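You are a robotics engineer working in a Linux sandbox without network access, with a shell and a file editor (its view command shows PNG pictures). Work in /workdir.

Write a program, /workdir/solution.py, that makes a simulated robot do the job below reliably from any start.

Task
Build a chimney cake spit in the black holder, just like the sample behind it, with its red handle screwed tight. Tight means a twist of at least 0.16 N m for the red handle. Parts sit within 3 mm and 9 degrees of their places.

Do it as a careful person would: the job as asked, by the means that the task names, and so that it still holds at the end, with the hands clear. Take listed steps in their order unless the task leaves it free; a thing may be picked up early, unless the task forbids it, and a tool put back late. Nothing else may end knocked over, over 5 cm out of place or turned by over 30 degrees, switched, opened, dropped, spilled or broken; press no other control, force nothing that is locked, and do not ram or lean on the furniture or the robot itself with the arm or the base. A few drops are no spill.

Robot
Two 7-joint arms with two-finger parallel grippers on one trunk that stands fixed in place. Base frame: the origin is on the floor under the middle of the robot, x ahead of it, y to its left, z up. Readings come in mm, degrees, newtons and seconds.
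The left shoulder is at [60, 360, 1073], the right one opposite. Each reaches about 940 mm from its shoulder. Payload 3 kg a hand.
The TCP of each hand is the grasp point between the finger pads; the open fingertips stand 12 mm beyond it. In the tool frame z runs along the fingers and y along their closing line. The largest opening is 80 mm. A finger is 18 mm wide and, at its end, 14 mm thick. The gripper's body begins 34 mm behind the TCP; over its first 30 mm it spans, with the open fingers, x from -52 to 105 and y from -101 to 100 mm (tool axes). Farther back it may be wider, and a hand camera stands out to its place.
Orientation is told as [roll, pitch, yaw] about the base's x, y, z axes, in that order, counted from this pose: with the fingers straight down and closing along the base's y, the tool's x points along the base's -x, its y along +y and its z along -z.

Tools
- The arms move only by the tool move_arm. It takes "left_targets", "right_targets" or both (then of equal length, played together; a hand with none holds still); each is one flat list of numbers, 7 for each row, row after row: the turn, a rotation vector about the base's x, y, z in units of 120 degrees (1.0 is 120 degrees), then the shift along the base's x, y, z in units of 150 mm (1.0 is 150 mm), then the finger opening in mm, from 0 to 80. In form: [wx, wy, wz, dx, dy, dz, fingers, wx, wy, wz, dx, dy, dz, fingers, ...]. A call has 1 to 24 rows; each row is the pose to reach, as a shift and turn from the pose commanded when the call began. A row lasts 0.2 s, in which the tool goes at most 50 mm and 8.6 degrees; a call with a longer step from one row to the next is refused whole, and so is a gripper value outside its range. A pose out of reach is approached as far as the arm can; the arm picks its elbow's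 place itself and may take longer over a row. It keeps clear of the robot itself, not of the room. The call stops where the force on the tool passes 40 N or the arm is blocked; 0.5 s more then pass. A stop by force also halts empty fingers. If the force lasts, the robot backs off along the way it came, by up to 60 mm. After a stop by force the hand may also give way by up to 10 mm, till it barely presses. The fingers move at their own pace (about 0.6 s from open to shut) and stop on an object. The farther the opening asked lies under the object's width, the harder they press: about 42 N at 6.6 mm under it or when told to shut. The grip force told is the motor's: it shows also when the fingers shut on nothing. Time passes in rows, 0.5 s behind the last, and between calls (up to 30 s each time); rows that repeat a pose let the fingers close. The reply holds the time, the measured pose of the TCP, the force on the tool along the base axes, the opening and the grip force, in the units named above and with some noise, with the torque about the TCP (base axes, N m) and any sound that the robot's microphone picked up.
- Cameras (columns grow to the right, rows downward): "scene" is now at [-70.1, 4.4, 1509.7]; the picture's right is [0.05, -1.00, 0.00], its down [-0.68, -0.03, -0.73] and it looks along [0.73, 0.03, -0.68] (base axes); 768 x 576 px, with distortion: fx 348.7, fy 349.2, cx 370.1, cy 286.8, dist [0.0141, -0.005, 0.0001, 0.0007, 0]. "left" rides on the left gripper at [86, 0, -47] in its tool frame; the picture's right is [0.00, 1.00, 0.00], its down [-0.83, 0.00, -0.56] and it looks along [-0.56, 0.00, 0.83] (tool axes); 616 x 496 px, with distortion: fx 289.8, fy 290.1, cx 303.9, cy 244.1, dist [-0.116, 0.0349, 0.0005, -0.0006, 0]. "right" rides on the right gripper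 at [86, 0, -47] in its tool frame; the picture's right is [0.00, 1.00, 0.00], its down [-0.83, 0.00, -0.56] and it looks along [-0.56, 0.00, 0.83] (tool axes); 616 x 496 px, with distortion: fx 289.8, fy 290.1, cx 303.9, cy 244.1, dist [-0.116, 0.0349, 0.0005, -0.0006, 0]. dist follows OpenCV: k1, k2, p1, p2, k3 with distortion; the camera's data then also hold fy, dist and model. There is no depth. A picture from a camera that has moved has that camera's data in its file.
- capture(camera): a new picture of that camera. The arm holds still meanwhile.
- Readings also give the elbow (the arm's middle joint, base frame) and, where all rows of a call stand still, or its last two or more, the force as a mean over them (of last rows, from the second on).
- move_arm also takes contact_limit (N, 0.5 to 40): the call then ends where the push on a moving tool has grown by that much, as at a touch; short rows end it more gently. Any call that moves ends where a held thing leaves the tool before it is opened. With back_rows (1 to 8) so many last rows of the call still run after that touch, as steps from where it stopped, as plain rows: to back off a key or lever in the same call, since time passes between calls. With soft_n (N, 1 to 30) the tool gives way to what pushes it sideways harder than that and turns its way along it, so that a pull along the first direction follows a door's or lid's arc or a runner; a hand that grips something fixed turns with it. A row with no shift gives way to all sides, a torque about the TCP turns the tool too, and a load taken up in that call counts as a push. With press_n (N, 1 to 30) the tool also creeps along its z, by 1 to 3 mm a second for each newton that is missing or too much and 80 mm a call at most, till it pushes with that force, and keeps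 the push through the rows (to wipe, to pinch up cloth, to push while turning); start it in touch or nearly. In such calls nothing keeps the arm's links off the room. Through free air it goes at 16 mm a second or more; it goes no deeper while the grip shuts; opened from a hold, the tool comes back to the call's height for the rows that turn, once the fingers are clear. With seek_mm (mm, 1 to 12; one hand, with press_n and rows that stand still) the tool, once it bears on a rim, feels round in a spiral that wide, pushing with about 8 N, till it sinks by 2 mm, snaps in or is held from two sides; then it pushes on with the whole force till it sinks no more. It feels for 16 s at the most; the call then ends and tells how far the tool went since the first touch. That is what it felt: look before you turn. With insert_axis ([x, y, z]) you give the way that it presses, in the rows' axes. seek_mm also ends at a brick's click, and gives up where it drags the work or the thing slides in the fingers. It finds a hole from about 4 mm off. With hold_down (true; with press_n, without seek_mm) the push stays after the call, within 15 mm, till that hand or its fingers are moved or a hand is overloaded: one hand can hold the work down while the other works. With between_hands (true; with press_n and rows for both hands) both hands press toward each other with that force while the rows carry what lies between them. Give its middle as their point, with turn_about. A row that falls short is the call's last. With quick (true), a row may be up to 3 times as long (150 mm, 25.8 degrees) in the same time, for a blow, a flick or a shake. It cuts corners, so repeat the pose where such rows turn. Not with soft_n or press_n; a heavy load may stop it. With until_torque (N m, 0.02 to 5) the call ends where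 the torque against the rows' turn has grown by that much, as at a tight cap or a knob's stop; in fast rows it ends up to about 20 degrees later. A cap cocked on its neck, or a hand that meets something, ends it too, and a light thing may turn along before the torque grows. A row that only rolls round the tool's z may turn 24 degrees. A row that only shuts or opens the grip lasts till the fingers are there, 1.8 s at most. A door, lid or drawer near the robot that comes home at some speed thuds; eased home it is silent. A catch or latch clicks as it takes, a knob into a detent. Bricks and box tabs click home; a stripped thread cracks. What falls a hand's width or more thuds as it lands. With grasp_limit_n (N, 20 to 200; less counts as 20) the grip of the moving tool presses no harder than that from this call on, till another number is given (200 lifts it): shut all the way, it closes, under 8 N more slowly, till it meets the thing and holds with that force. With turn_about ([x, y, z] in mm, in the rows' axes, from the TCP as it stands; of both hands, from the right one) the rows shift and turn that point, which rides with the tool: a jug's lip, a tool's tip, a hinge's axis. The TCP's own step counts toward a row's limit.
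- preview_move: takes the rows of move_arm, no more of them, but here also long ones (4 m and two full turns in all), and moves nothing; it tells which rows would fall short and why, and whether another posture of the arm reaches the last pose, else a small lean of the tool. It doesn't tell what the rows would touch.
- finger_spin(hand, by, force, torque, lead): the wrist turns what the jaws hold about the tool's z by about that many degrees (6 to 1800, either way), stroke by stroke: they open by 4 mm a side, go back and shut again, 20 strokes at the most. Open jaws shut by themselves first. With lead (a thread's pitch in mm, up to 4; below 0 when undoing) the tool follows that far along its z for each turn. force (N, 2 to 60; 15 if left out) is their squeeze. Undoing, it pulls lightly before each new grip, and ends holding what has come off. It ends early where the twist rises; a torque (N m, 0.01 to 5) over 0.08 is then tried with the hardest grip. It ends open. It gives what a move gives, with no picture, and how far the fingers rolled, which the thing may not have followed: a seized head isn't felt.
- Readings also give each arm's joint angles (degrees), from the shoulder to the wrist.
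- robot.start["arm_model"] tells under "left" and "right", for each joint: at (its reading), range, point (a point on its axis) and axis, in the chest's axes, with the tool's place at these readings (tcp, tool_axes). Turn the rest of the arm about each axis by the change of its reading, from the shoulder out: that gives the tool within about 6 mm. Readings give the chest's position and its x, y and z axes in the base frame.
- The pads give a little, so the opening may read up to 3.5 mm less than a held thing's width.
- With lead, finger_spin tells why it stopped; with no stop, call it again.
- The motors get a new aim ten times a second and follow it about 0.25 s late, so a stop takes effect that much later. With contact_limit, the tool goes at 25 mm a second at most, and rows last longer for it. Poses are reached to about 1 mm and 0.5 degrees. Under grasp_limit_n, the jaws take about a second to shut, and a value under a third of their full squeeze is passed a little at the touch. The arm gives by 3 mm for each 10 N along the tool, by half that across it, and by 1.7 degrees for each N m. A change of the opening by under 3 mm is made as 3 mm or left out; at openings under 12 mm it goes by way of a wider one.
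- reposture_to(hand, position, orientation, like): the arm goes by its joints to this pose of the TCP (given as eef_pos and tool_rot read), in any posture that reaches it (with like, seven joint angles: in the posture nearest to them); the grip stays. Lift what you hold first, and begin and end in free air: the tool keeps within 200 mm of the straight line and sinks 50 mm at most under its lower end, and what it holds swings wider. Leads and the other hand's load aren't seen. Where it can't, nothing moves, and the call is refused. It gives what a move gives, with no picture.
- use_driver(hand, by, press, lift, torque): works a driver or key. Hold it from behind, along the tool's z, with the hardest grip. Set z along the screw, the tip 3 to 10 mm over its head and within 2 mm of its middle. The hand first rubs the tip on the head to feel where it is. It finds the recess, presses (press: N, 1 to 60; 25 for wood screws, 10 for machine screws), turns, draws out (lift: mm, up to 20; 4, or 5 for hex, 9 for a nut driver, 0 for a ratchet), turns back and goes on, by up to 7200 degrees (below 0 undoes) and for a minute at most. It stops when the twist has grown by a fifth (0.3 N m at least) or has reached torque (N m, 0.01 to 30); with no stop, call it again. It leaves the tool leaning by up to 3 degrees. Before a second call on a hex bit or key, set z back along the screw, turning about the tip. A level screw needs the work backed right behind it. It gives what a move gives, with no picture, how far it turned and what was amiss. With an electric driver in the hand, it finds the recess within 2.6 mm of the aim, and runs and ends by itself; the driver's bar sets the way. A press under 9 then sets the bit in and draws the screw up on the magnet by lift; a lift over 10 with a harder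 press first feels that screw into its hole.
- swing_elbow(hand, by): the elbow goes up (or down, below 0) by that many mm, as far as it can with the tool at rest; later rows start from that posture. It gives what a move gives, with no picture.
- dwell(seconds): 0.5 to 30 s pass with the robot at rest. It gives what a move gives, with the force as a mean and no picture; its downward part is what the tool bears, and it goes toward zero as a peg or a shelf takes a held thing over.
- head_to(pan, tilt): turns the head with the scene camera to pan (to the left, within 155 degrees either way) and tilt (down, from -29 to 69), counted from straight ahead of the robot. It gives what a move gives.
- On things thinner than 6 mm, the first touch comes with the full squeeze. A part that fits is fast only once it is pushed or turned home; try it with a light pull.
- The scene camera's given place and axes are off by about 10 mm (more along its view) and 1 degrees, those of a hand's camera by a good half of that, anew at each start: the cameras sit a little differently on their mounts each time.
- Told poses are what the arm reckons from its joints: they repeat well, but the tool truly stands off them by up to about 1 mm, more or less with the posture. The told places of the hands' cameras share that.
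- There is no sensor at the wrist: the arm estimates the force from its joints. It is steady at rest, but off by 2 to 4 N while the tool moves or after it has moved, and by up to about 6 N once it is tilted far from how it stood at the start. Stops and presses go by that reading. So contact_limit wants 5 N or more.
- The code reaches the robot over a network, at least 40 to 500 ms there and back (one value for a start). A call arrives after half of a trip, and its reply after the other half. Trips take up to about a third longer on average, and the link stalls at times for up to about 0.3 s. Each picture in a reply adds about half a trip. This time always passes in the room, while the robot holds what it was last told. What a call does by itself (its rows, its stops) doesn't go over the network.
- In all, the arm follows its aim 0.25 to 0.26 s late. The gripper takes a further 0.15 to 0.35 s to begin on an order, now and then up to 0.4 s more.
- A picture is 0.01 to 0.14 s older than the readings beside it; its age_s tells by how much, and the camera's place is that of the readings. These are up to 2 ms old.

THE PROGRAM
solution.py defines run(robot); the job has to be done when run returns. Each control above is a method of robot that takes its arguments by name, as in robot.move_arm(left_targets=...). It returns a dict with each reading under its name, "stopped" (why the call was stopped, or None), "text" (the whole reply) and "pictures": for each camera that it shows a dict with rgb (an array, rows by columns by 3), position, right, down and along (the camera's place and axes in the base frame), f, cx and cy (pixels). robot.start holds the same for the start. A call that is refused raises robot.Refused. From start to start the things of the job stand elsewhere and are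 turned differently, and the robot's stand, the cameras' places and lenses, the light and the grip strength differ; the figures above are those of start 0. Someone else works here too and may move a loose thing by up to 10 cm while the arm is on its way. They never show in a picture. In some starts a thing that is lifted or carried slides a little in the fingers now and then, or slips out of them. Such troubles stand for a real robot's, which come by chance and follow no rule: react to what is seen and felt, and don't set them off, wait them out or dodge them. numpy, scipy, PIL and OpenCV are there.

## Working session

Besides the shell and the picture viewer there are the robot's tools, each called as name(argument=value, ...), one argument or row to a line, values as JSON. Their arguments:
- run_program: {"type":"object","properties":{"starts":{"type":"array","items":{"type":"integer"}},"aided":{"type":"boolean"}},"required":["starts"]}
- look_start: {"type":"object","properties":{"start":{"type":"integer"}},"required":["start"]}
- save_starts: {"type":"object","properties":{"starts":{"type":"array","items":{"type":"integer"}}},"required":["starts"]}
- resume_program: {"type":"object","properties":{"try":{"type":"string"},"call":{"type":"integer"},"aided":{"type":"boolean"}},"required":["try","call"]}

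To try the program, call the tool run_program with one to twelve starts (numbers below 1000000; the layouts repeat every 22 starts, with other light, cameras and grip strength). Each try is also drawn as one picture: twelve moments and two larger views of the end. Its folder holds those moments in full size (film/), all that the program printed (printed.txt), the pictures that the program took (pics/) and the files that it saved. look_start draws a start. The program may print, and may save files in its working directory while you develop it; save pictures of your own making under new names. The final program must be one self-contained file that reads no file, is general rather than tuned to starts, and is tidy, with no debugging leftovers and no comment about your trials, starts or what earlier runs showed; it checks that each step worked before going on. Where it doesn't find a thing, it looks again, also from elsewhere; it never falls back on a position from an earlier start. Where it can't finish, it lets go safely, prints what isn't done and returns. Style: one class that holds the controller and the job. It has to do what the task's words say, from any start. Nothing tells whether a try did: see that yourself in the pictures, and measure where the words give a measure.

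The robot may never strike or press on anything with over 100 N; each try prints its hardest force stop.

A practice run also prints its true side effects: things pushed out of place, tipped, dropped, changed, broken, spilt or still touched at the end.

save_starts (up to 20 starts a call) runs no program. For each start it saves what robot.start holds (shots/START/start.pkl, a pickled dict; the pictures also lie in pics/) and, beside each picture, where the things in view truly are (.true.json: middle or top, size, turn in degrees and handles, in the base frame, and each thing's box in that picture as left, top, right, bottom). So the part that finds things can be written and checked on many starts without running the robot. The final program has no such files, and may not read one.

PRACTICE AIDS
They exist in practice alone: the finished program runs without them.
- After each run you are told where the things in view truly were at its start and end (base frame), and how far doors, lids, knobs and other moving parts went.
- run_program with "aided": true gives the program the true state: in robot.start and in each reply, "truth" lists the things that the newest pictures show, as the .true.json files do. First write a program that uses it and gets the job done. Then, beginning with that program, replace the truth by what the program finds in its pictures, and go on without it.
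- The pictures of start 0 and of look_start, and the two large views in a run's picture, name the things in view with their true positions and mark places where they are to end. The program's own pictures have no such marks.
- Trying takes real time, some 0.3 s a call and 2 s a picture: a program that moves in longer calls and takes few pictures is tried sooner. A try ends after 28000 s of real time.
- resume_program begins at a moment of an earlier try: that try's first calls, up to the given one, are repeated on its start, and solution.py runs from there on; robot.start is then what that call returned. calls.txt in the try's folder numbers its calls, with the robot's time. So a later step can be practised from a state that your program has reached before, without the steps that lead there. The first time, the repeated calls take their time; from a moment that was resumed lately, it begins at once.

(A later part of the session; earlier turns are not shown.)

View /workdir/dev/m1.png

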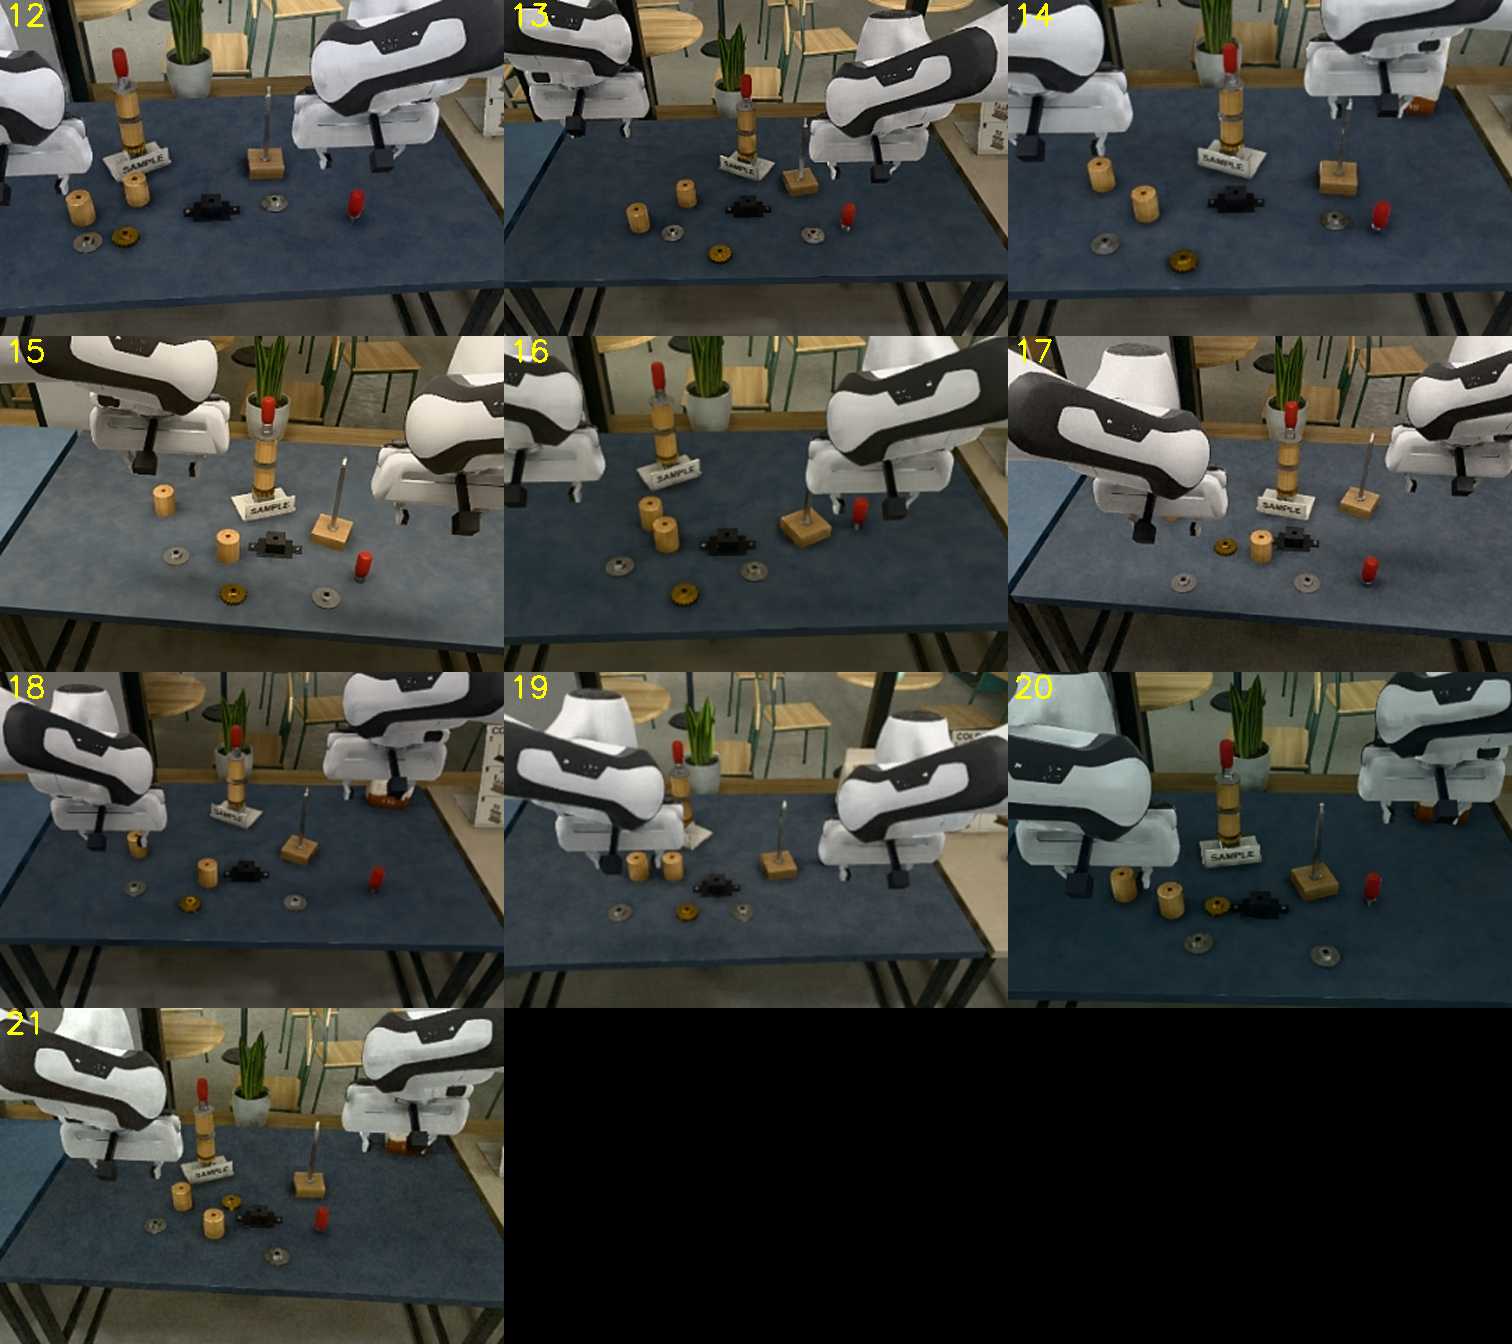

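```bash
cd /workdir; cat > dev/base.py <<'E'
import numpy as np, pickle, cv2
from scipy.spatial.transform import Rotation as Rot
R0=np.diag([-1.,1,-1])
class B:
    def __init__(s,robot):
        s.r=robot; s.last=robot.start; s.grip={h:float(np.clip(s.last[h+'_finger_gap'],0,80)) for h in('left','right')}; s.shots=[]
        for h in s.grip:
            if s.last[h+'_grip_force']>5: s.grip[h]=0
    def pos(s,h): return np.array(s.last[h+'_eef_pos'],float)
    def rot(s,h): return Rot.from_euler('xyz',s.last[h+'_tool_rot'],degrees=True)
    def go(s,h,p=None,rpy=None,grip=None,step=40,hold=0,show=False,**kw):
        if grip is not None: s.grip[h]=grip
        d=np.zeros(3) if p is None else np.array(p,float)-s.pos(h)
        w=np.zeros(3) if rpy is None else (Rot.from_euler('xyz',rpy,degrees=True)*s.rot(h).inv()).as_rotvec(degrees=True)
        n=int(max(1,np.ceil(np.linalg.norm(d)/step),np.ceil(np.linalg.norm(w)/8)))
        n=min(n,24-hold)
        rows=[]
        for i in list(range(1,n+1))+[n]*hold:
            rows+=list(w*i/n/120)+list(d*i/n/150)+[s.grip[h]]
        s.last=s.r.move_arm(**{h+'_targets':[float(x) for x in rows]},**kw)
        if show: print(s.last['text'])
        else: print(h,'->',None if p is None else np.round(p,1),rpy,'at',s.last[h+'_eef_pos'],s.last[h+'_tool_rot'],'F',s.last[h+'_ft_force'],'M',s.last[h+'_moment'],'gap',s.last[h+'_finger_gap'],s.last[h+'_grip_force'],s.last['stopped'],s.last['clock'])
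        return s.last
    def cap(s,cam,tag):
        r=s.r.capture(camera=cam)
        s.shots.append(dict(tag=tag,cam=cam,pic=r['pictures'][cam],read={k:v for k,v in r.items() if k!='pictures'}))
        return r
    def save(s): pickle.dump(s.shots,open('shots.pkl','wb'))
    def camto(s,h,target,dist,pitch,yaw=0):
        R=Rot.from_euler('xyz',[0,pitch,yaw],degrees=True).as_matrix()@R0
        cam=np.array(target)-dist*(R@np.array([-.56,0,.83]))
        return s.go(h,cam-R@np.array([86,0,-47]),[0,pitch,yaw])
E
cat dev/base.py > solution.py; cat >> solution.py <<'E'
def run(robot):
    b=B(robot)
    b.go('right',[450,-350,1050],[0,0,0],show=True)
    print(list(b.last.keys()),list(b.last['pictures']))
    b.go('left',[600,180,1000],[0,0,0])
    for n,p,top in [('cog',[677,128],758),('disc',[708,265],754),('roller',[776,144],802),('holder',[760,-10],780)]:
        b.go('left',[*p,900],[0,0,0])
        b.go('left',[*p,top+35],[0,0,0]); r=b.cap('left',n)
        b.go('left',[*p,900],[0,0,0])
        b.camto('left',[*p,top],150,34); b.cap('left',n+'top')
    print(r['text'])
    b.go('left',[700,50,1000],[0,0,0])
    b.camto('left',[1000,50,900],260,-45); b.cap('left','sample')
    b.go('left',[550,300,1050],[0,0,0])
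    b.go('right',[645,-254,900],[0,0,0])
    b.go('right',[645,-254,850],[0,0,0]); b.cap('right','handle')
    b.go('right',[700,-105,1020],[0,0,0])
    b.go('right',[877,-105,1000],[0,0,0]); b.cap('right','sp')
    b.go('right',[790,-105,1000],[0,0,0])
    b.go('right',[790,-105,830],[0,0,0]); b.cap('right','spfoot')
    b.go('right',[750,-105,950],[0,0,0])
    b.camto('right',[877,-105,940],150,-45); b.cap('right','sptop')
    b.go('right',[500,-300,1050],[0,0,0])
    b.cap('scene','scene')
    b.save()
E
```

```text
(no output)
```

run_program(
  starts=[0],
  aided=true,
)

```text
start 0: the program ran to its end; ended at 47 s after 44 calls; force stops 0; side effects: none; picture: runs/004_start0/film.png
truly, at the start (base frame, mm): square spindle middle [877.0, -105.0, 852.0], turned -75.0 degrees; brass cog middle [677.0, 128.0, 749.0], turned -91.0 degrees; wooden roller middle [776.0, 144.0, 771.0], turned -106.0 degrees; guard disc middle [723.0, -177.0, 747.0], turned -41.0 degrees; wooden roller middle [803.0, 225.0, 771.0], turned -124.0 degrees; guard disc middle [708.0, 265.0, 747.0], turned -126.0 degrees; red handle middle [645.0, -254.0, 777.0], turned -97.0 degrees
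truly, at the end (base frame, mm): square spindle middle [877.0, -105.0, 852.0], turned -75.0 degrees; brass cog middle [677.0, 128.0, 749.0], turned -91.0 degrees; wooden roller middle [776.0, 144.0, 771.0], turned -106.0 degrees; guard disc middle [723.0, -177.0, 747.0], turned -41.0 degrees; wooden roller middle [803.0, 225.0, 771.0], turned -124.0 degrees; guard disc middle [708.0, 265.0, 747.0], turned -126.0 degrees; red handle middle [645.0, -254.0, 777.0], turned -97.0 degrees
.04, -0.06, 0.09] gap 80.0 0.0 None 18.0
left -> [821.  144.  865.1] [0, 34, 0] at [791.3, 144.0, 888.2] [-0.1, 11.8, -0.2] F [2.7, 1.4, -1.0] M [-0.26, 0.26, 0.08] gap 80.0 0.1 None 19.1
left -> [760 -10 900] [0, 0, 0] at [759.6, -9.7, 900.2] [0.1, 0.0, 0.2] F [1.6, 1.6, 0.9] M [-0.1, -0.02, -0.02] gap 80.0 0.0 None 20.6
left -> [760 -10 815] [0, 0, 0] at [760.3, -10.6, 815.3] [-0.1, 0.0, 0.1] F [0.5, 1.7, -2.5] M [-0.12, -0.07, 0.0] gap 80.0 0.0 None 21.8
left -> [760 -10 900] [0, 0, 0] at [759.5, -9.3, 898.5] [-0.2, -0.1, -0.4] F [-0.2, 0.4, -3.1] M [-0.04, -0.06, -0.04] gap 80.0 0.1 None 23.1
left -> [805.  -10.  843.1] [0, 34, 0] at [764.5, -9.6, 893.4] [-0.4, 3.1, -0.4] F [0.0, 2.1, -1.4] M [-0.26, -0.18, -0.17] gap 80.0 0.0 None 24.2
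taken
left -> [ 700   50 1000] [0, 0, 0] at [700.2, 49.0, 999.5] [0.2, 0.4, 0.1] F [1.3, 0.0, -0.3] M [-0.15, -0.03, -0.08] gap 80.0 0.0 None 26.6
left -> [838.5  50.  977.2] [0, -45, 0] at [838.6, 49.8, 978.2] [-0.4, -44.9, 0.3] F [-2.6, 0.6, -0.3] M [-0.07, -0.38, 0.01] gap 80.0 0.0 None 28.4
left -> [ 550  300 1050] [0, 0, 0] at [550.1, 300.6, 1050.5] [0.0, -0.1, 0.0] F [1.7, 1.3, -0.1] M [-0.08, -0.05, 0.02] gap 80.0 0.1 None 31.8
right -> [ 645 -254  900] [0, 0, 0] at [645.3, -253.9, 900.4] [0.0, 0.2, 0.0] F [-0.2, -0.1, 1.0] M [0.0, -0.01, -0.11] gap 80.0 0.0 None 33.8
right -> [ 645 -254  850] [0, 0, 0] at [645.4, -254.0, 850.5] [0.0, -0.2, -0.1] F [-1.4, 0.7, 1.1] M [0.08, -0.19, -0.01] gap 80.0 0.1 None 34.8
right -> [ 700 -105 1020] [0, 0, 0] at [699.7, -105.3, 1019.4] [-0.1, -0.2, -0.1] F [1.1, 0.8, -0.6] M [-0.02, 0.13, -0.18] gap 80.0 0.0 None 36.7
right -> [ 877 -105 1000] [0, 0, 0] at [810.5, -105.2, 1006.9] [0.0, 0.1, 0.0] F [-0.3, 0.9, 0.6] M [-0.04, -0.03, -0.03] gap 80.0 0.0 None 38.3
right -> [ 790 -105 1000] [0, 0, 0] at [790.6, -105.7, 1000.0] [0.0, 0.2, 0.0] F [0.4, 0.4, 0.4] M [0.05, -0.04, -0.13] gap 80.0 0.1 None 39.3
right -> [ 790 -105  830] [0, 0, 0] at [789.5, -104.0, 829.3] [0.0, -0.1, 0.0] F [1.0, 0.2, 0.4] M [0.04, 0.07, -0.05] gap 80.0 0.0 None 41.0
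right -> [ 750 -105  950] [0, 0, 0] at [750.1, -105.9, 951.3] [0.0, -0.2, 0.0] F [-0.4, 0.9, 0.7] M [-0.13, -0.04, -0.07] gap 80.0 0.0 None 42.7
right -> [ 823.6 -105.   996.2] [0, -45, 0] at [823.8, -103.8, 996.1] [-0.1, -44.8, 0.1] F [-2.0, -0.8, 0.1] M [-0.04, -0.25, 0.0] gap 80.0 0.1 None 44.5
right -> [ 500 -300 1050] [0, 0, 0] at [499.7, -300.1, 1049.6] [0.1, -0.2, 0.1] F [0.1, 0.4, -0.2] M [-0.02, -0.04, -0.06] gap 80.0 0.0 None 47.2
```

```bash
cd /workdir/runs/004_start0; ls . pics; head -c 5000 printed.txt; cat calls.txt | head -8 | cut -c1-200
```

```text
.:
calls.txt
film
film.png
pics
printed.txt
shots.pkl
solution.py

pics:
000_left.json
000_left.png
000_right.json
000_right.png
000_scene.json
000_scene.png
006_left.json
006_left.png
009_left.json
009_left.png
013_left.json
013_left.png
016_left.json
016_left.png
020_left.json
020_left.png
023_left.json
023_left.png
027_left.json
027_left.png
030_left.json
030_left.png
034_left.json
034_left.png
039_right.json
039_right.png
042_right.json
042_right.png
046_right.json
046_right.png
050_right.json
050_right.png
052_scene.json
052_scene.png
clock: 1.2
left_eef_pos: [486.5, 181.8, 1053.5]
left_tool_rot: [0.0, 0.0, -0.1]
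left_ft_force: [0.3, 0.3, -1.2]
left_moment: [-0.03, -0.02, 0.0]
left_finger_gap: 80.0
left_grip_force: 0.1
left_joint angles: [15.3, -13.6, 7.1, 136.3, 2.0, 57.2, 21.1]
left_elbow: [62.0, 348.9, 1398.9]
right_eef_pos: [449.8, -350.3, 1049.5]
right_tool_rot: [0.1, -0.1, 0.0]
right_ft_force: [-0.1, 2.0, -0.1]
right_moment: [-0.07, 0.08, 0.0]
right_finger_gap: 80.0
right_grip_force: 0.0
right_joint angles: [1.3, -26.4, 0.1, 148.9, 0.2, 57.4, 1.2]
right_elbow: [-7.1, -361.1, 1393.1]
right joints allow a turn about the tool's z of: [170.0, -260.0]
chest position: [0.3, 0.1, 1073.0]
chest axes: [[1.0, -0.0001, -0.0002], [0.0001, 1.0, 0.0], [0.0002, 0.0, 1.0]]
head pan, tilt: [2.7, 42.9]
['stopped', 'text', 'clock', 'left_eef_pos', 'left_tool_rot', 'left_ft_force', 'left_moment', 'left_finger_gap', 'left_grip_force', 'left_joint angles', 'left_elbow', 'right_eef_pos', 'right_tool_rot', 'right_ft_force', 'right_moment', 'right_finger_gap', 'right_grip_force', 'right_joint angles', 'right_elbow', "right joints allow a turn about the tool's z of", 'chest position', 'chest axes', 'head pan, tilt', 'truth', 'pictures'] []
left -> [ 600  180 1000] [0, 0, 0] at [599.4, 179.9, 1001.0] [0.0, 0.1, -0.1] F [0.4, 0.6, -0.9] M [0.12, -0.1, -0.13] gap 80.0 0.1 None 2.6
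left -> [677 128 900] [0, 0, 0] at [676.6, 128.2, 899.0] [0.1, 0.1, -0.1] F [0.2, 2.0, -1.4] M [-0.23, -0.02, -0.05] gap 80.0 0.1 None 3.9
left -> [677 128 793] [0, 0, 0] at [678.1, 127.9, 793.8] [-0.2, -0.1, 0.3] F [0.2, -0.2, -0.3] M [0.07, -0.24, 0.01] gap 80.0 0.1 None 5.1
left -> [677 128 900] [0, 0, 0] at [676.2, 128.7, 899.0] [-0.2, -0.1, 0.2] F [-1.1, 0.1, -3.0] M [-0.05, -0.03, 0.06] gap 80.0 0.0 None 6.4
left -> [722.  128.  821.1] [0, 34, 0] at [715.3, 128.7, 829.0] [0.1, 30.7, -0.3] F [1.6, 0.8, -1.6] M [0.07, 0.16, 0.0] gap 80.0 0.2 None 8.2
left -> [708 265 900] [0, 0, 0] at [708.2, 264.5, 900.3] [-0.1, -0.3, -0.2] F [0.6, -0.3, -0.7] M [0.12, -0.02, -0.02] gap 80.0 0.0 None 10.2
left -> [708 265 789] [0, 0, 0] at [708.1, 264.6, 790.1] [0.0, 0.1, 0.3] F [1.2, 0.6, -0.7] M [-0.09, 0.02, 0.0] gap 80.0 0.2 None 11.4
left -> [708 265 900] [0, 0, 0] at [707.7, 265.6, 899.0] [0.0, -0.1, -0.2] F [1.6, 0.6, -1.0] M [0.17, -0.02, -0.06] gap 80.0 0.1 None 12.7
left -> [753.  265.  817.1] [0, 34, 0] at [746.8, 264.9, 828.5] [0.4, 29.5, 0.3] F [2.0, -0.6, -2.3] M [0.2, 0.32, -0.14] gap 80.0 0.0 None 14.4
left -> [776 144 900] [0, 0, 0] at [776.4, 145.3, 899.1] [0.2, 0.1, 0.1] F [-0.9, 1.2, -2.2] M [-0.09, -0.09, 0.11] gap 80.0 0.0 None 15.9
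left -> [776 144 837] [0, 0, 0] at [776.0, 142.9, 837.5] [0.0, 0.0, -0.1] F [1.5, 1.0, -0.2] M [-0.05, 0.12, -0.05] gap 80.0 0.0 None 16.9
left -> [776 144 900] [0, 0, 0] at [775.6, 143.8, 899.4] [0.0, 0.0, -0.1] F [0.7, 1.3, -1.5] M [-0.04, -0.06, 0.09] gap 80.0 0.0 None 18.0
left -> [821.  144.  865.1] [0, 34, 0] at [791.3, 144.0, 888.2] [-0.1, 11.8, -0.2] F [2.7, 1.4, -1.0] M [-0.26, 0.26, 0.08] gap 80.0 0.1 None 19.1
left -> [760 -10 900] [0, 0, 0] at [759.6, -9.7, 900.2] [0.1, 0.0, 0.2] F [1.6, 1.6, 0.9] M [-0.1, -0.02, -0.02] gap 80.0 0.0 None 20.6
left -> [760 -10 815] [0, 0, 0] at [760.3, -10.6, 815.3] [-0.1, 0.0, 0.1] F [0.5, 1.7, -2.5] M [-0.12, -0.07, 0.0] gap 80.0 0.0 None 21.8
left -> [760 -10 900] [0, 0, 0] at [759.5, -9.3, 898.5] [-0.2, -0.1, -0.4] F [-0.2, 0.4, -3.1] M [-0.04, -0.06, -0.04] gap 80.0 0.1 None 23.1
left -> [805.  -10.  843.1] [0, 34, 0] at [764.5, -9.6, 893.4] [-0.4, 3.1, -0.4] F [0.0, 2.1, -1.4] M [-0.26, -0.18, -0.17] gap 80.0 0.0 None 24.2
taken
left -> [ 700   50 1000] [0, 0, 0] at [700.2, 49.0, 999.5] [0.2, 0.4, 0.1] F [1.3, 0.0, -0.3] M [-0.15, -0.03, -0.08] gap 80.0 0.0 None 26.6
left -> [838.5  50.  977.2] [0, -45, 0] at [838.6, 49.8, 978.2] [-0.4, -44.9, 0.3] F [-2.6, 0.6, -0.3] M [-0.07, -0.38, 0.01] gap 80.0 0.0 None 28.4
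left -> [ 550  300 1050] [0, 0, 0] at [550.1, 300.6, 1050.5] [0.0, -0.1, 0.0] F [1.7, 1.3, -0.1] M [-0.08, -0.05, 0.02] gap 80.0 0.1 None 31.8
right -> [ 645 -254  900] [0, 0, 0] at [645.3, -253.9, 900.4] [0.0, 0.2, 0.0] F [-0.2, -0.1, 1.0] M [0.0, -0.01, -0.11] gap 80.0 0.0 None 33.8
right -> [ 645 -254  850] [0, 0, 0] at [645.4, -254.0, 850.5] [0.0, -0.2, -0.1] F [-1.4, 0.7, 1.1] M [0.08, -0.19, -0.01] gap 80.0 0.1 None 34.8
right -> [ 700 -105 1020] [0, 0, 0] at [699.7, -105.3, 1019.4] [-0.1, -0.2, -0.1] F [1.1, 0.8, -0.6] M [-0.02, 0.13, -0.18] gap 80.0 0.0 None 36.7
right -> [ 877 -105 1000] [0, 0, 0] at [810.5, -105.2, 1006.9] [0.0, 0.1, 0.0] F [-0.3, 0.9, 0.6] M [-0.04, -0.03, -0.03] gap 80.0 0.0 None 38.3
right -> [ 790 -105 1000] [0, 0, 0] at [790.6, -105.7, 1000.0] [0.0, 0.2, 0.0] F [0.4, 0.4, 0.4] M [0.05, -0.04, -0.13] gap 80.0 0.1 None 39.3
right -> [ 790 -105  830] [0, 0, 0] at [789.5, -104.0, 829.3] [0.0, -0.1, 0.0] F [1.0, 0.2, 0.4] M [0.04, 0.07, -0.05] gap 80.0 0.0 None 41.0
right -> [ 750 -105  950] [0, 0, 0] at [750.1, -105.9, 951.3] [0.0, -0.2, 0.0] F [-0.4, 0.9, 0.1 1.2 s move_arm
2 2.6 s move_arm
3 3.9 s move_arm
4 5.1 s move_arm
5 5.2 s capture
6 6.4 s move_arm
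7 8.2 s move_arm
8 8.3 s capture
```

```bash
cd /workdir; cat > dev/mont.py <<'E'
import sys,cv2,numpy as np
out,cols,sc=sys.argv[1],int(sys.argv[2]),float(sys.argv[3])
ims=[]
for f in sys.argv[4:]:
    crop=None
    if ':' in f: f,c=f.split(':'); crop=list(map(int,c.split(',')))
    im=cv2.imread(f)
    if crop: im=im[crop[1]:crop[3],crop[0]:crop[2]]
    im=cv2.resize(im,None,fx=sc,fy=sc,interpolation=cv2.INTER_CUBIC if sc>1 else cv2.INTER_AREA)
    cv2.putText(im,f.split('/')[-1][:-4],(3,14),0,.5,(0,255,255),1)
    ims.append(im)
H=max(i.shape[0] for i in ims);W=max(i.shape[1] for i in ims)
ims=[cv2.copyMakeBorder(i,0,H-i.shape[0],0,W-i.shape[1],0) for i in ims]
while len(ims)%cols: ims.append(ims[0]*0)
cv2.imwrite(out,np.vstack([np.hstack(ims[i:i+cols]) for i in range(0,len(ims),cols)]))
E
P=runs/004_start0/pics; python3 dev/mont.py dev/a.png 3 1 $P/006_left.png $P/009_left.png $P/013_left.png $P/016_left.png $P/020_left.png $P/027_left.png; python3 dev/mont.py dev/b.png 3 1 $P/034_left.png $P/039_right.png $P/042_right.png $P/046_right.png $P/050_right.png $P/030_left.png
```

```text
(no output)
```

View /workdir/dev/a.png

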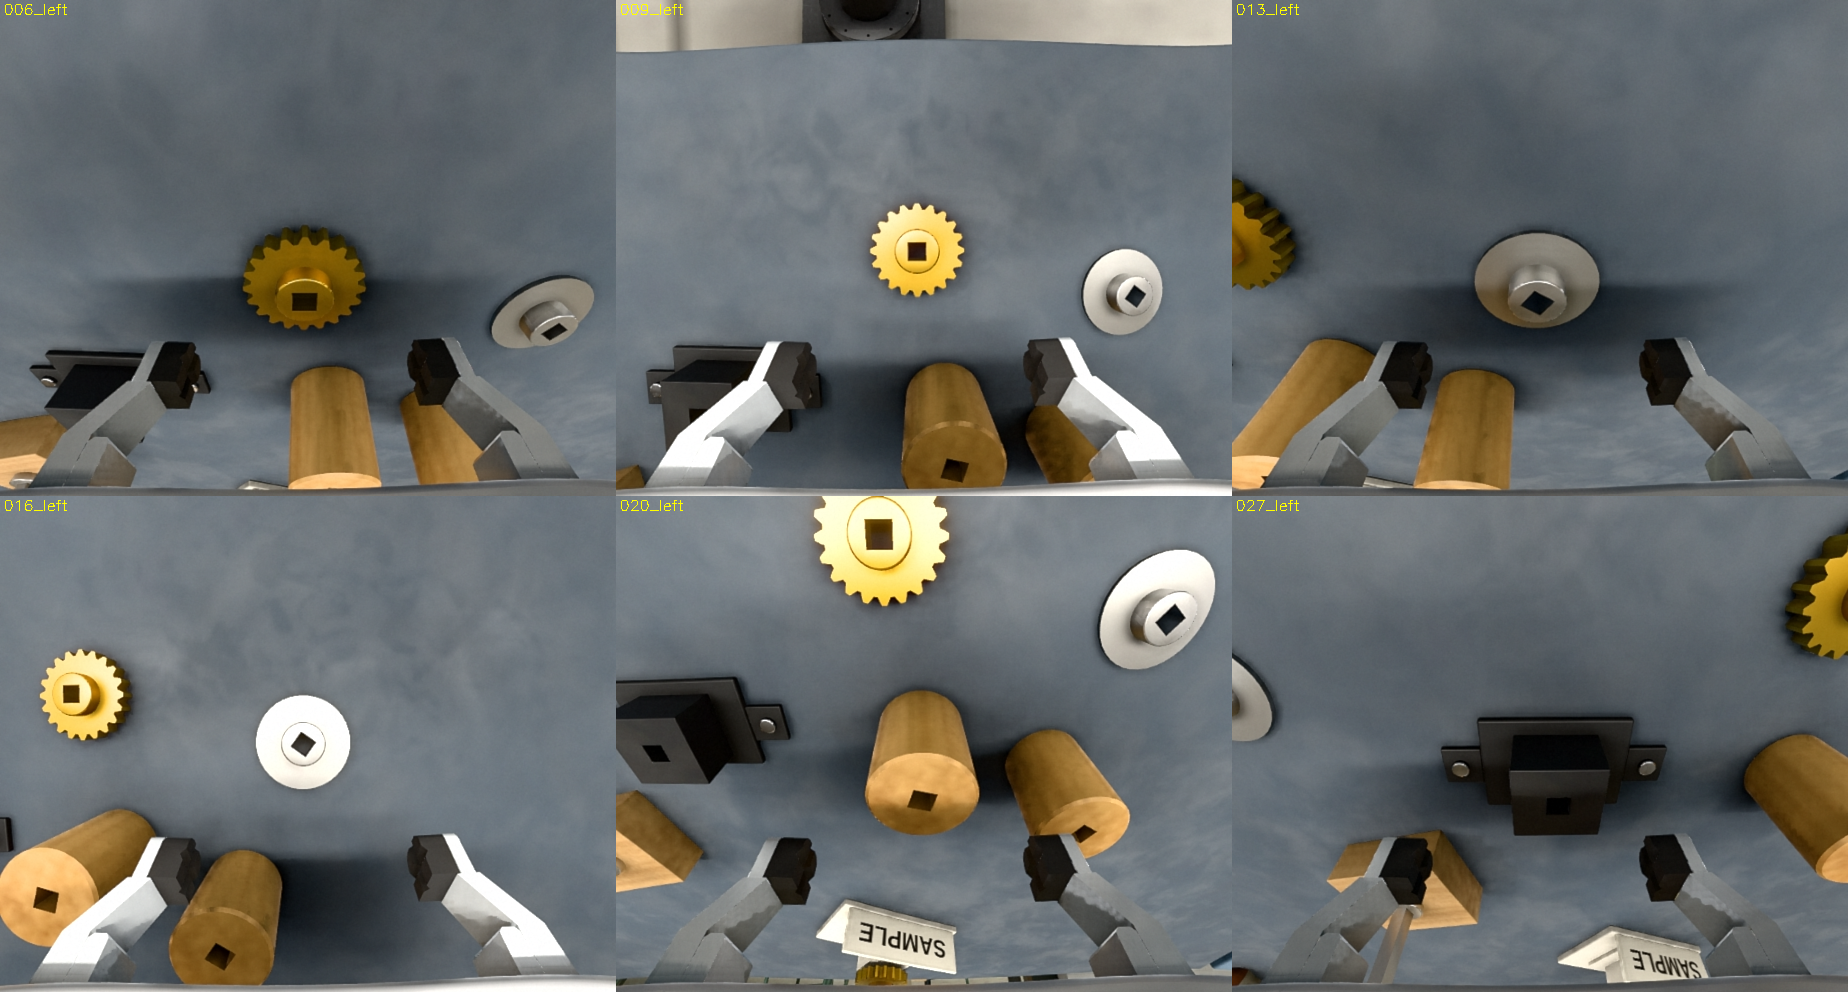

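View /workdir/dev/b.png

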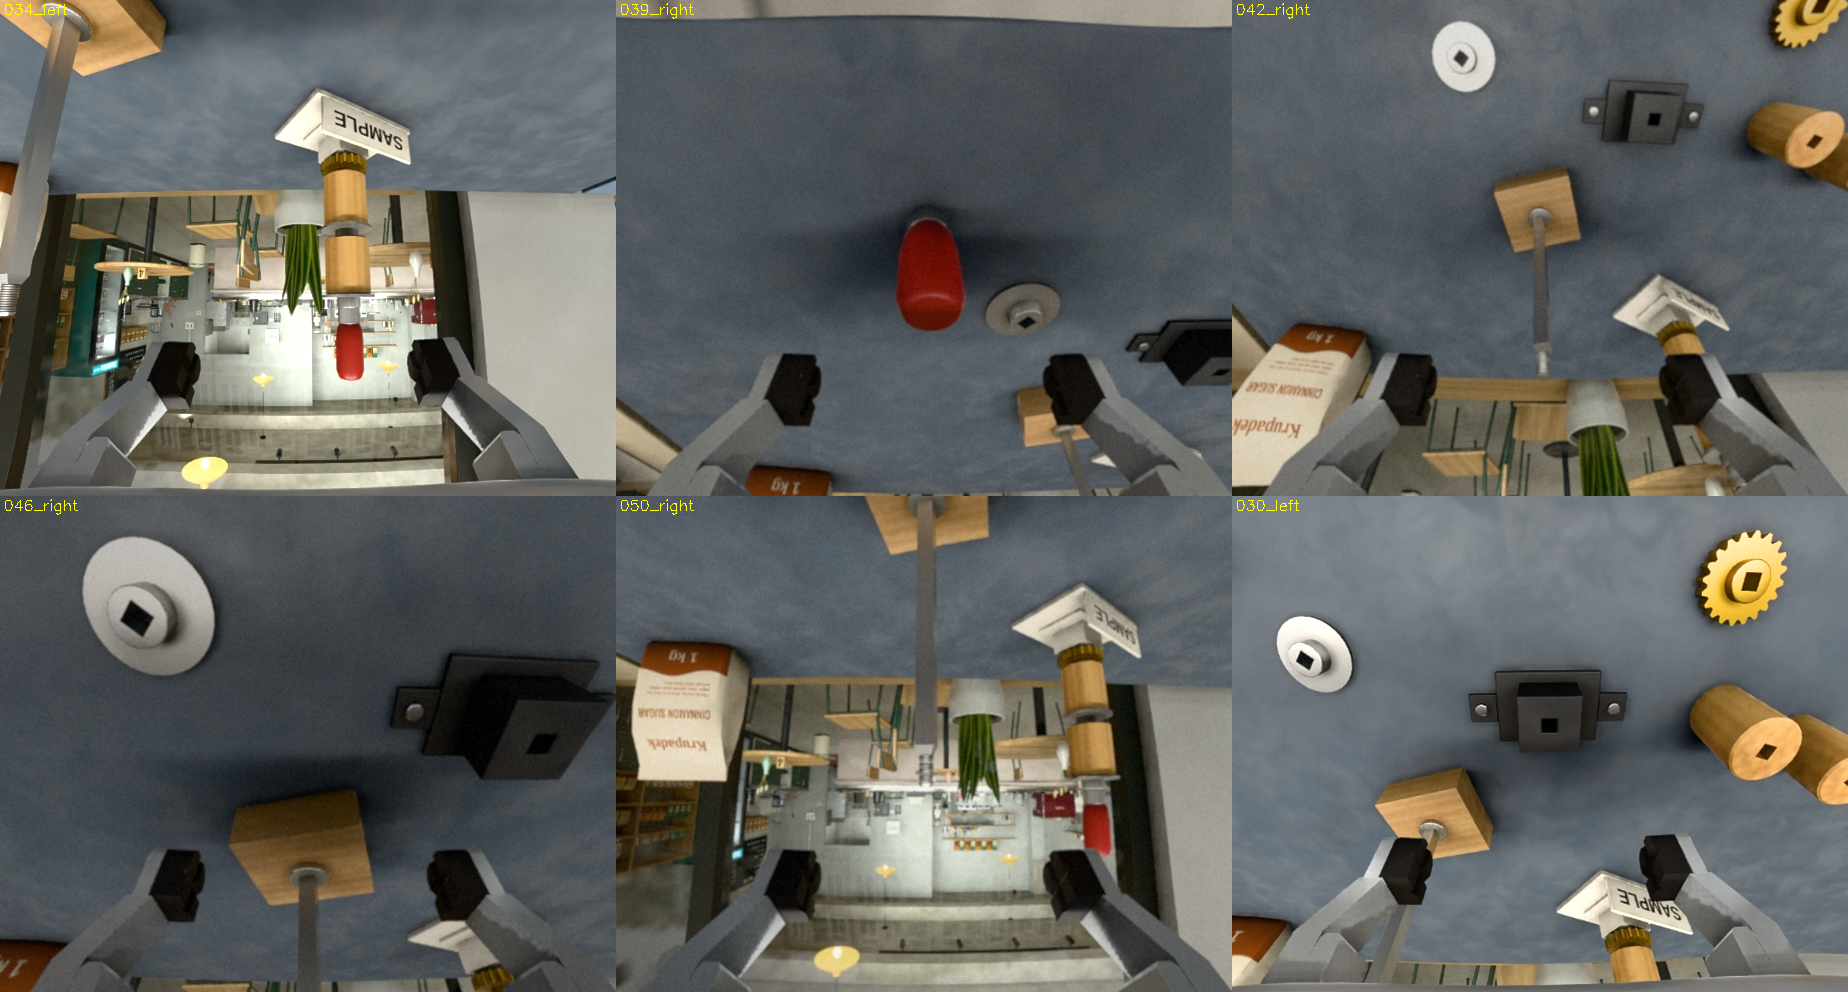

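```bash
cd /workdir; P=runs/004_start0/pics; python3 dev/mont.py dev/a.png 4 3.5 $P/034_left.png:280,90,420,390 $P/050_right.png:400,80,540,380 $P/034_left.png:0,30,140,330 $P/050_right.png:240,0,380,300; python3 -c "
import cv2; cv2.imwrite('dev/a.png',cv2.imread('dev/a.png')[::-1,::-1])"
```

```text
(no output)
```

View /workdir/dev/a.png

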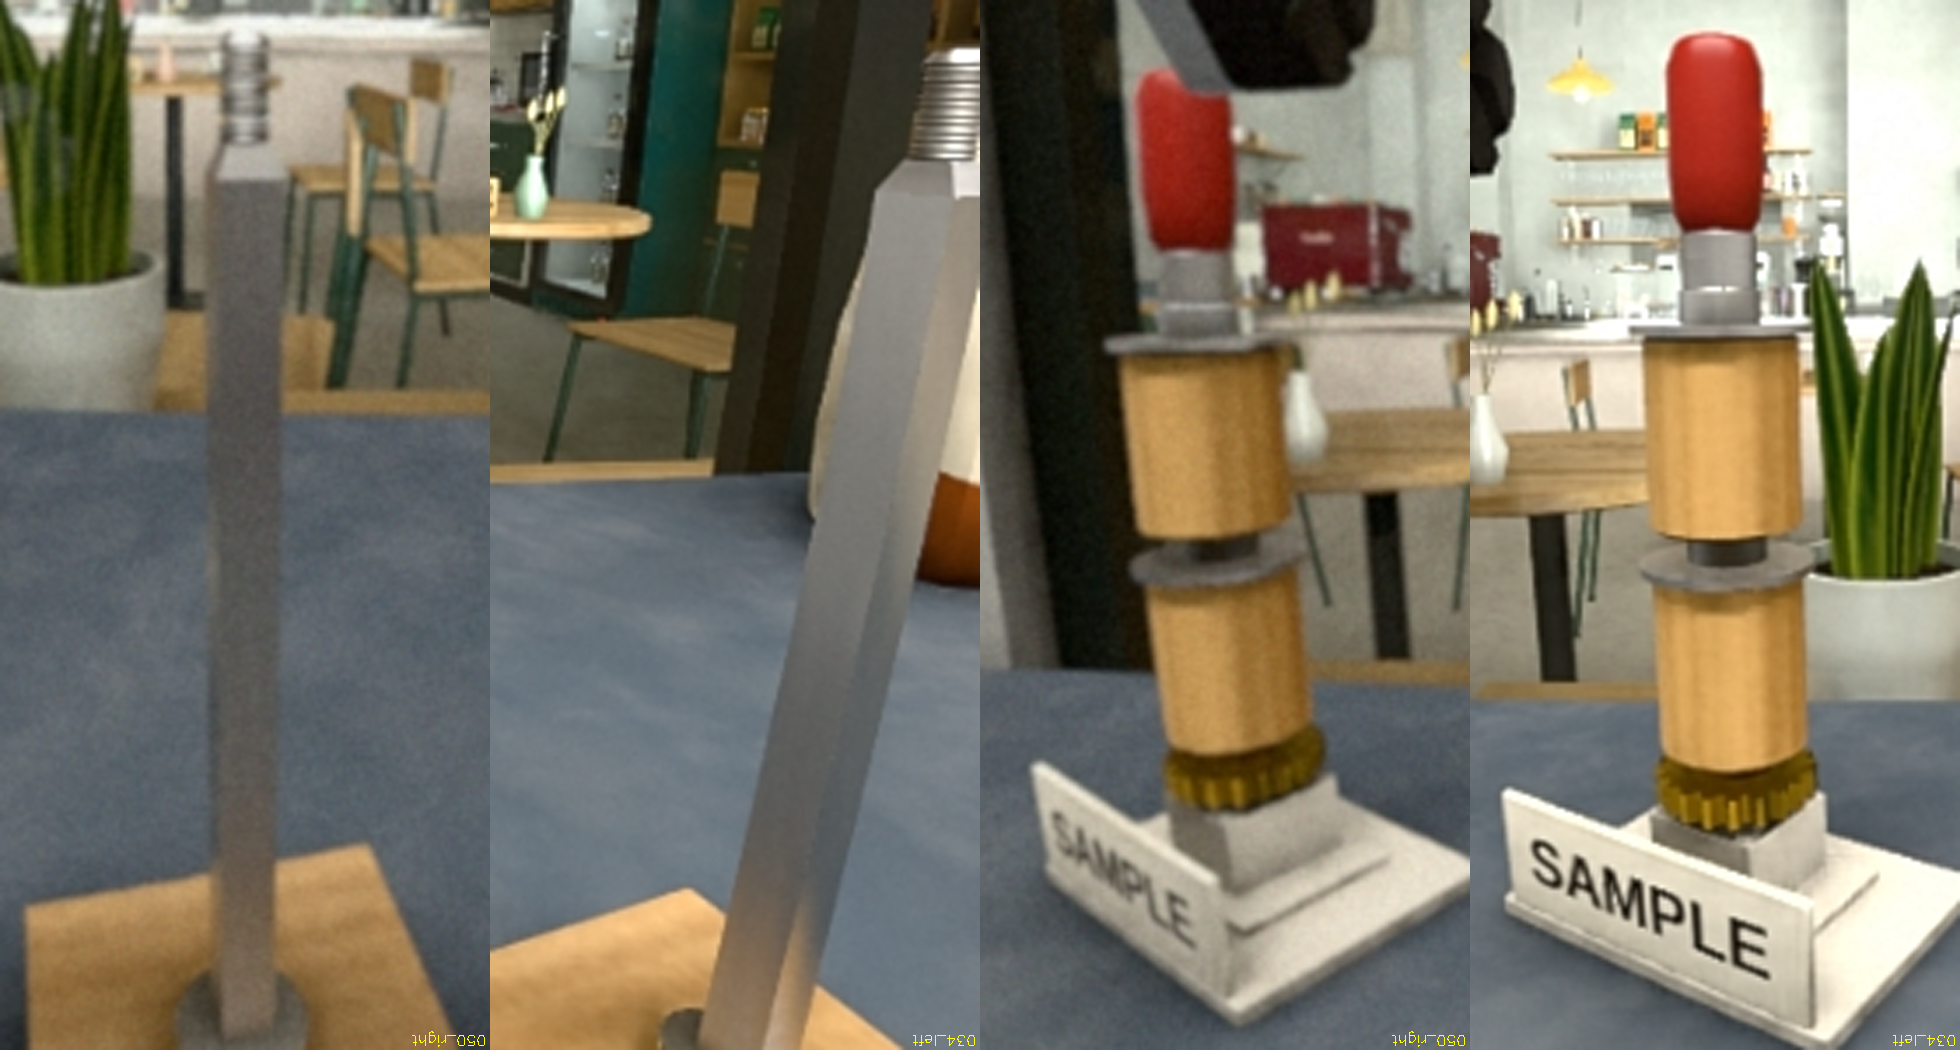

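```bash
cd /workdir; cat > dev/cam.py <<'E'
import numpy as np,cv2,pickle,json,glob
def KD(p): return np.array([[p['f'],0,p['cx']],[0,p.get('fy',p['f']),p['cy']],[0,0,1.]]),np.array(p['dist'],float)
def Rc(p): return np.array([p['right'],p['down'],p['along']],float)
def proj(p,X):
    X=np.asarray(X,float); sh=X.shape[:-1]
    c=(X.reshape(-1,3)-p['position'])@Rc(p).T
    K,D=KD(p)
    x=c[:,0]/c[:,2];y=c[:,1]/c[:,2];r2=x*x+y*y
    k=1+D[0]*r2+D[1]*r2*r2+D[4]*r2**3
    u=x*k+2*D[2]*x*y+D[3]*(r2+2*x*x); v=y*k+D[2]*(r2+2*y*y)+2*D[3]*x*y
    return np.stack([K[0,0]*u+K[0,2],K[1,1]*v+K[1,2]],-1).reshape(sh+(2,))
def ray(p,uv):
    K,D=KD(p)
    n=cv2.undistortPoints(np.array(uv,float).reshape(-1,1,2),K,D).reshape(-1,2)
    d=np.c_[n,np.ones(len(n))]@Rc(p)
    return d/np.linalg.norm(d,axis=1)[:,None]
def onz(p,uv,z):
    d=ray(p,uv); o=np.array(p['position'])
    return o+d*((z-o[2])/d[:,2])[:,None]
def ortho(p,c,z,half,res):
    g=np.arange(-half,half+1e-6,res)
    X,Y=np.meshgrid(c[0]-g,c[1]-g,indexing='ij')
    uv=proj(p,np.stack([X,Y,0*X+z],-1)).astype(np.float32)
    return cv2.remap(p['rgb'],uv[...,0],uv[...,1],cv2.INTER_CUBIC)
E
cat > dev/hold.py <<'E'
import sys; sys.path.insert(0,'dev')
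from cam import *
ims=[]
for s in range(22):
    d=pickle.load(open(f'shots/{s}/start.pkl','rb')); p=d['pictures']['scene']
    T=json.load(open(f'shots/{s}/pics/000_scene.true.json'))['things']
    e=[]
    for t in T:
        if t['name'] in('brass cog','guard disc','wooden roller'):
            b=t['box']; e.append(np.array(t['centre'])-onz(p,[(b[0]+b[2])/2,(b[1]+b[3])/2],t['centre'][2])[0])
    e=np.mean(e,0)
    o=ortho(p,[750-e[0],-e[1]],755,150,1)
    g=cv2.GaussianBlur(o.max(2).astype(np.float32),(0,0),22)
    i,j=np.unravel_index(g[50:-50,50:-50].argmin(),(201,201))
    print(s,e.round(),750+100-i,100-j)
    ims.append(o)
ims+=[ims[0]*0]*2
cv2.imwrite('dev/a.png',np.vstack([np.hstack(ims[i*6:i*6+6]) for i in range(4)])[...,::-1])
E
python3 dev/hold.py
cat dev/base.py > solution.py; cat >> solution.py <<'E'
def run(robot):
    b=B(robot)
    print(robot.start['truth'])
    b.go('right',[520,-150,1000],[0,0,0])
    b.go('left',[520,300,1050],[0,0,-90])
    b.camto('left',[520,-150,1080],300,-56,-90); b.cap('left','side')
    b.go('right',[520,-150,1000],[0,0,90]); b.cap('left','side2')
    b.go('right',[520,-150,1000],[0,0,-90]); b.cap('left','side3')
    b.camto('left',[520,-150,1010],170,-56,-90); b.cap('left','side')
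    b.go('right',[520,-150,1000],[0,0,-90],grip=0,hold=4); b.cap('left','side3'); b.cap('right','closed')
    b.save()
E
```

```text
0 [33. 25.  0.] 761 1
1 [-2. 13. -0.] 766 3
2 [24.  7.  0.] 758 1
3 [ -2. -12.  -0.] 764 3
4 [38. -9.  0.] 763 7
5 [46. 22.  0.] 759 9
6 [31. 25.  0.] 756 8
7 [13. 17.  0.] 761 5
8 [  4. -13.   0.] 764 4
9 [  4. -11.  -0.] 759 3
10 [-30.  18.   0.] 763 -6
11 [26.  9.  0.] 759 0
12 [-8. -1.  0.] 765 4
13 [-0.  4. -0.] 766 5
14 [2. 5. 0.] 761 4
15 [ 2. -2.  0.] 759 3
16 [-5.  6. -0.] 761 1
17 [-12.  12.   0.] 776 -1
18 [1. 2. 0.] 763 8
19 [ 22. -13.   0.] 758 3
20 [29. 15. -0.] 761 6
21 [ -7. -17.  -0.] 759 0
```

run_program(
  starts=[0],
  aided=true,
)

```text
start 0: the program ran to its end; ended at 21 s after 13 calls; force stops 0; side effects: none; picture: runs/005_start0/film.png
truly, at the start (base frame, mm): square spindle middle [877.0, -105.0, 852.0], turned -75.0 degrees; brass cog middle [677.0, 128.0, 749.0], turned -91.0 degrees; wooden roller middle [776.0, 144.0, 771.0], turned -106.0 degrees; guard disc middle [723.0, -177.0, 747.0], turned -41.0 degrees; wooden roller middle [803.0, 225.0, 771.0], turned -124.0 degrees; guard disc middle [708.0, 265.0, 747.0], turned -126.0 degrees; red handle middle [645.0, -254.0, 777.0], turned -97.0 degrees
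truly, at the end (base frame, mm): square spindle middle [877.0, -105.0, 852.0], turned -75.0 degrees; brass cog middle [677.0, 128.0, 749.0], turned -91.0 degrees; wooden roller middle [776.0, 144.0, 771.0], turned -106.0 degrees; guard disc middle [723.0, -177.0, 747.0], turned -41.0 degrees; wooden roller middle [803.0, 225.0, 771.0], turned -124.0 degrees; guard disc middle [708.0, 265.0, 747.0], turned -126.0 degrees; red handle middle [645.0, -254.0, 777.0], turned -97.0 degrees; spindle block middle [877.0, -105.0, 755.0], turned -75.0 degrees
[{'name': 'square spindle', 'centre': [877.0, -105.0, 852.0], 'size': [26.0, 26.0, 215.0], 'yaw': -75.0, 'tilt': 0, 'foot_top_z': [745.0, 960.0]}, {'name': 'brass cog', 'centre': [677.0, 128.0, 749.0], 'size': [54.0, 54.0, 18.0], 'yaw': -91.0, 'tilt': 0, 'foot_top_z': [740.0, 758.0]}, {'name': 'wooden roller', 'centre': [776.0, 144.0, 771.0], 'size': [50.0, 50.0, 62.0], 'yaw': -106.0, 'tilt': 0, 'foot_top_z': [740.0, 802.0]}, {'name': 'guard disc', 'centre': [723.0, -177.0, 747.0], 'size': [58.0, 58.0, 14.0], 'yaw': -41.0, 'tilt': 0, 'foot_top_z': [740.0, 754.0]}, {'name': 'wooden roller', 'centre': [803.0, 225.0, 771.0], 'size': [50.0, 50.0, 62.0], 'yaw': -124.0, 'tilt': 0, 'foot_top_z': [740.0, 802.0]}, {'name': 'guard disc', 'centre': [708.0, 265.0, 747.0], 'size': [58.0, 58.0, 14.0], 'yaw': -126.0, 'tilt': 0, 'foot_top_z': [740.0, 754.0]}, {'name': 'red handle', 'centre': [645.0, -254.0, 777.0], 'size': [30.0, 30.0, 75.0], 'yaw': -97.0, 'tilt': 0, 'foot_top_z': [740.0, 815.0]}]
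right -> [ 520 -150 1000] [0, 0, 0] at [519.5, -149.6, 999.6] [-0.1, 0.1, -0.1] F [-0.8, -0.6, 0.3] M [0.16, -0.02, 0.01] gap 80.0 0.0 None 1.2
left -> [ 520  300 1050] [0, 0, -90] at [520.2, 299.4, 1049.7] [-0.1, -0.1, -90.1] F [-0.6, 0.7, -1.5] M [-0.12, -0.07, -0.1] gap 80.0 0.1 None 4.2
left -> [ 520.    63.3 1125. ] [0, -56, -90] at [519.8, 64.0, 1124.8] [-0.1, -55.8, -89.7] F [-0.5, 1.3, -3.3] M [-0.32, -0.08, -0.32] gap 80.0 0.1 None 6.3
right -> [ 520 -150 1000] [0, 0, 90] at [519.9, -149.7, 1000.0] [0.2, 0.0, 90.2] F [-1.4, 0.2, 0.5] M [0.07, -0.16, 0.01] gap 80.0 0.1 None 9.4
right -> [ 520 -150 1000] [0, 0, -90] at [520.5, -150.4, 1000.1] [-0.2, 0.0, -89.9] F [-1.2, -0.1, 0.7] M [-0.02, -0.01, -0.07] gap 80.0 0.0 None 17.2
left -> [ 520.   -66.8 1055. ] [0, -56, -90] at [520.1, -66.5, 1055.3] [-0.2, -56.1, -89.8] F [1.6, 2.8, -1.0] M [-0.19, -0.12, -0.34] gap 80.0 0.2 None 18.6
right -> [ 520 -150 1000] [0, 0, -90] at [520.3, -150.0, 1000.2] [-0.2, 0.0, -90.0] F [-1.4, 0.1, 1.0] M [0.04, -0.08, -0.1] gap 0.0 32.3 None 20.3
```

```bash
cd /workdir; P=runs/005_start0/pics; ls $P/*.png; python3 dev/mont.py dev/a.png 3 1 $(ls $P/*.png | tail -6); python3 -c "
import cv2; cv2.imwrite('dev/a.png',cv2.imread('dev/a.png')[::-1,::-1])"
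```

```text
runs/005_start0/pics/000_left.png
runs/005_start0/pics/000_right.png
runs/005_start0/pics/000_scene.png
runs/005_start0/pics/005_left.png
runs/005_start0/pics/007_left.png
runs/005_start0/pics/010_left.png
runs/005_start0/pics/012_left.png
runs/005_start0/pics/014_left.png
runs/005_start0/pics/015_right.png
```

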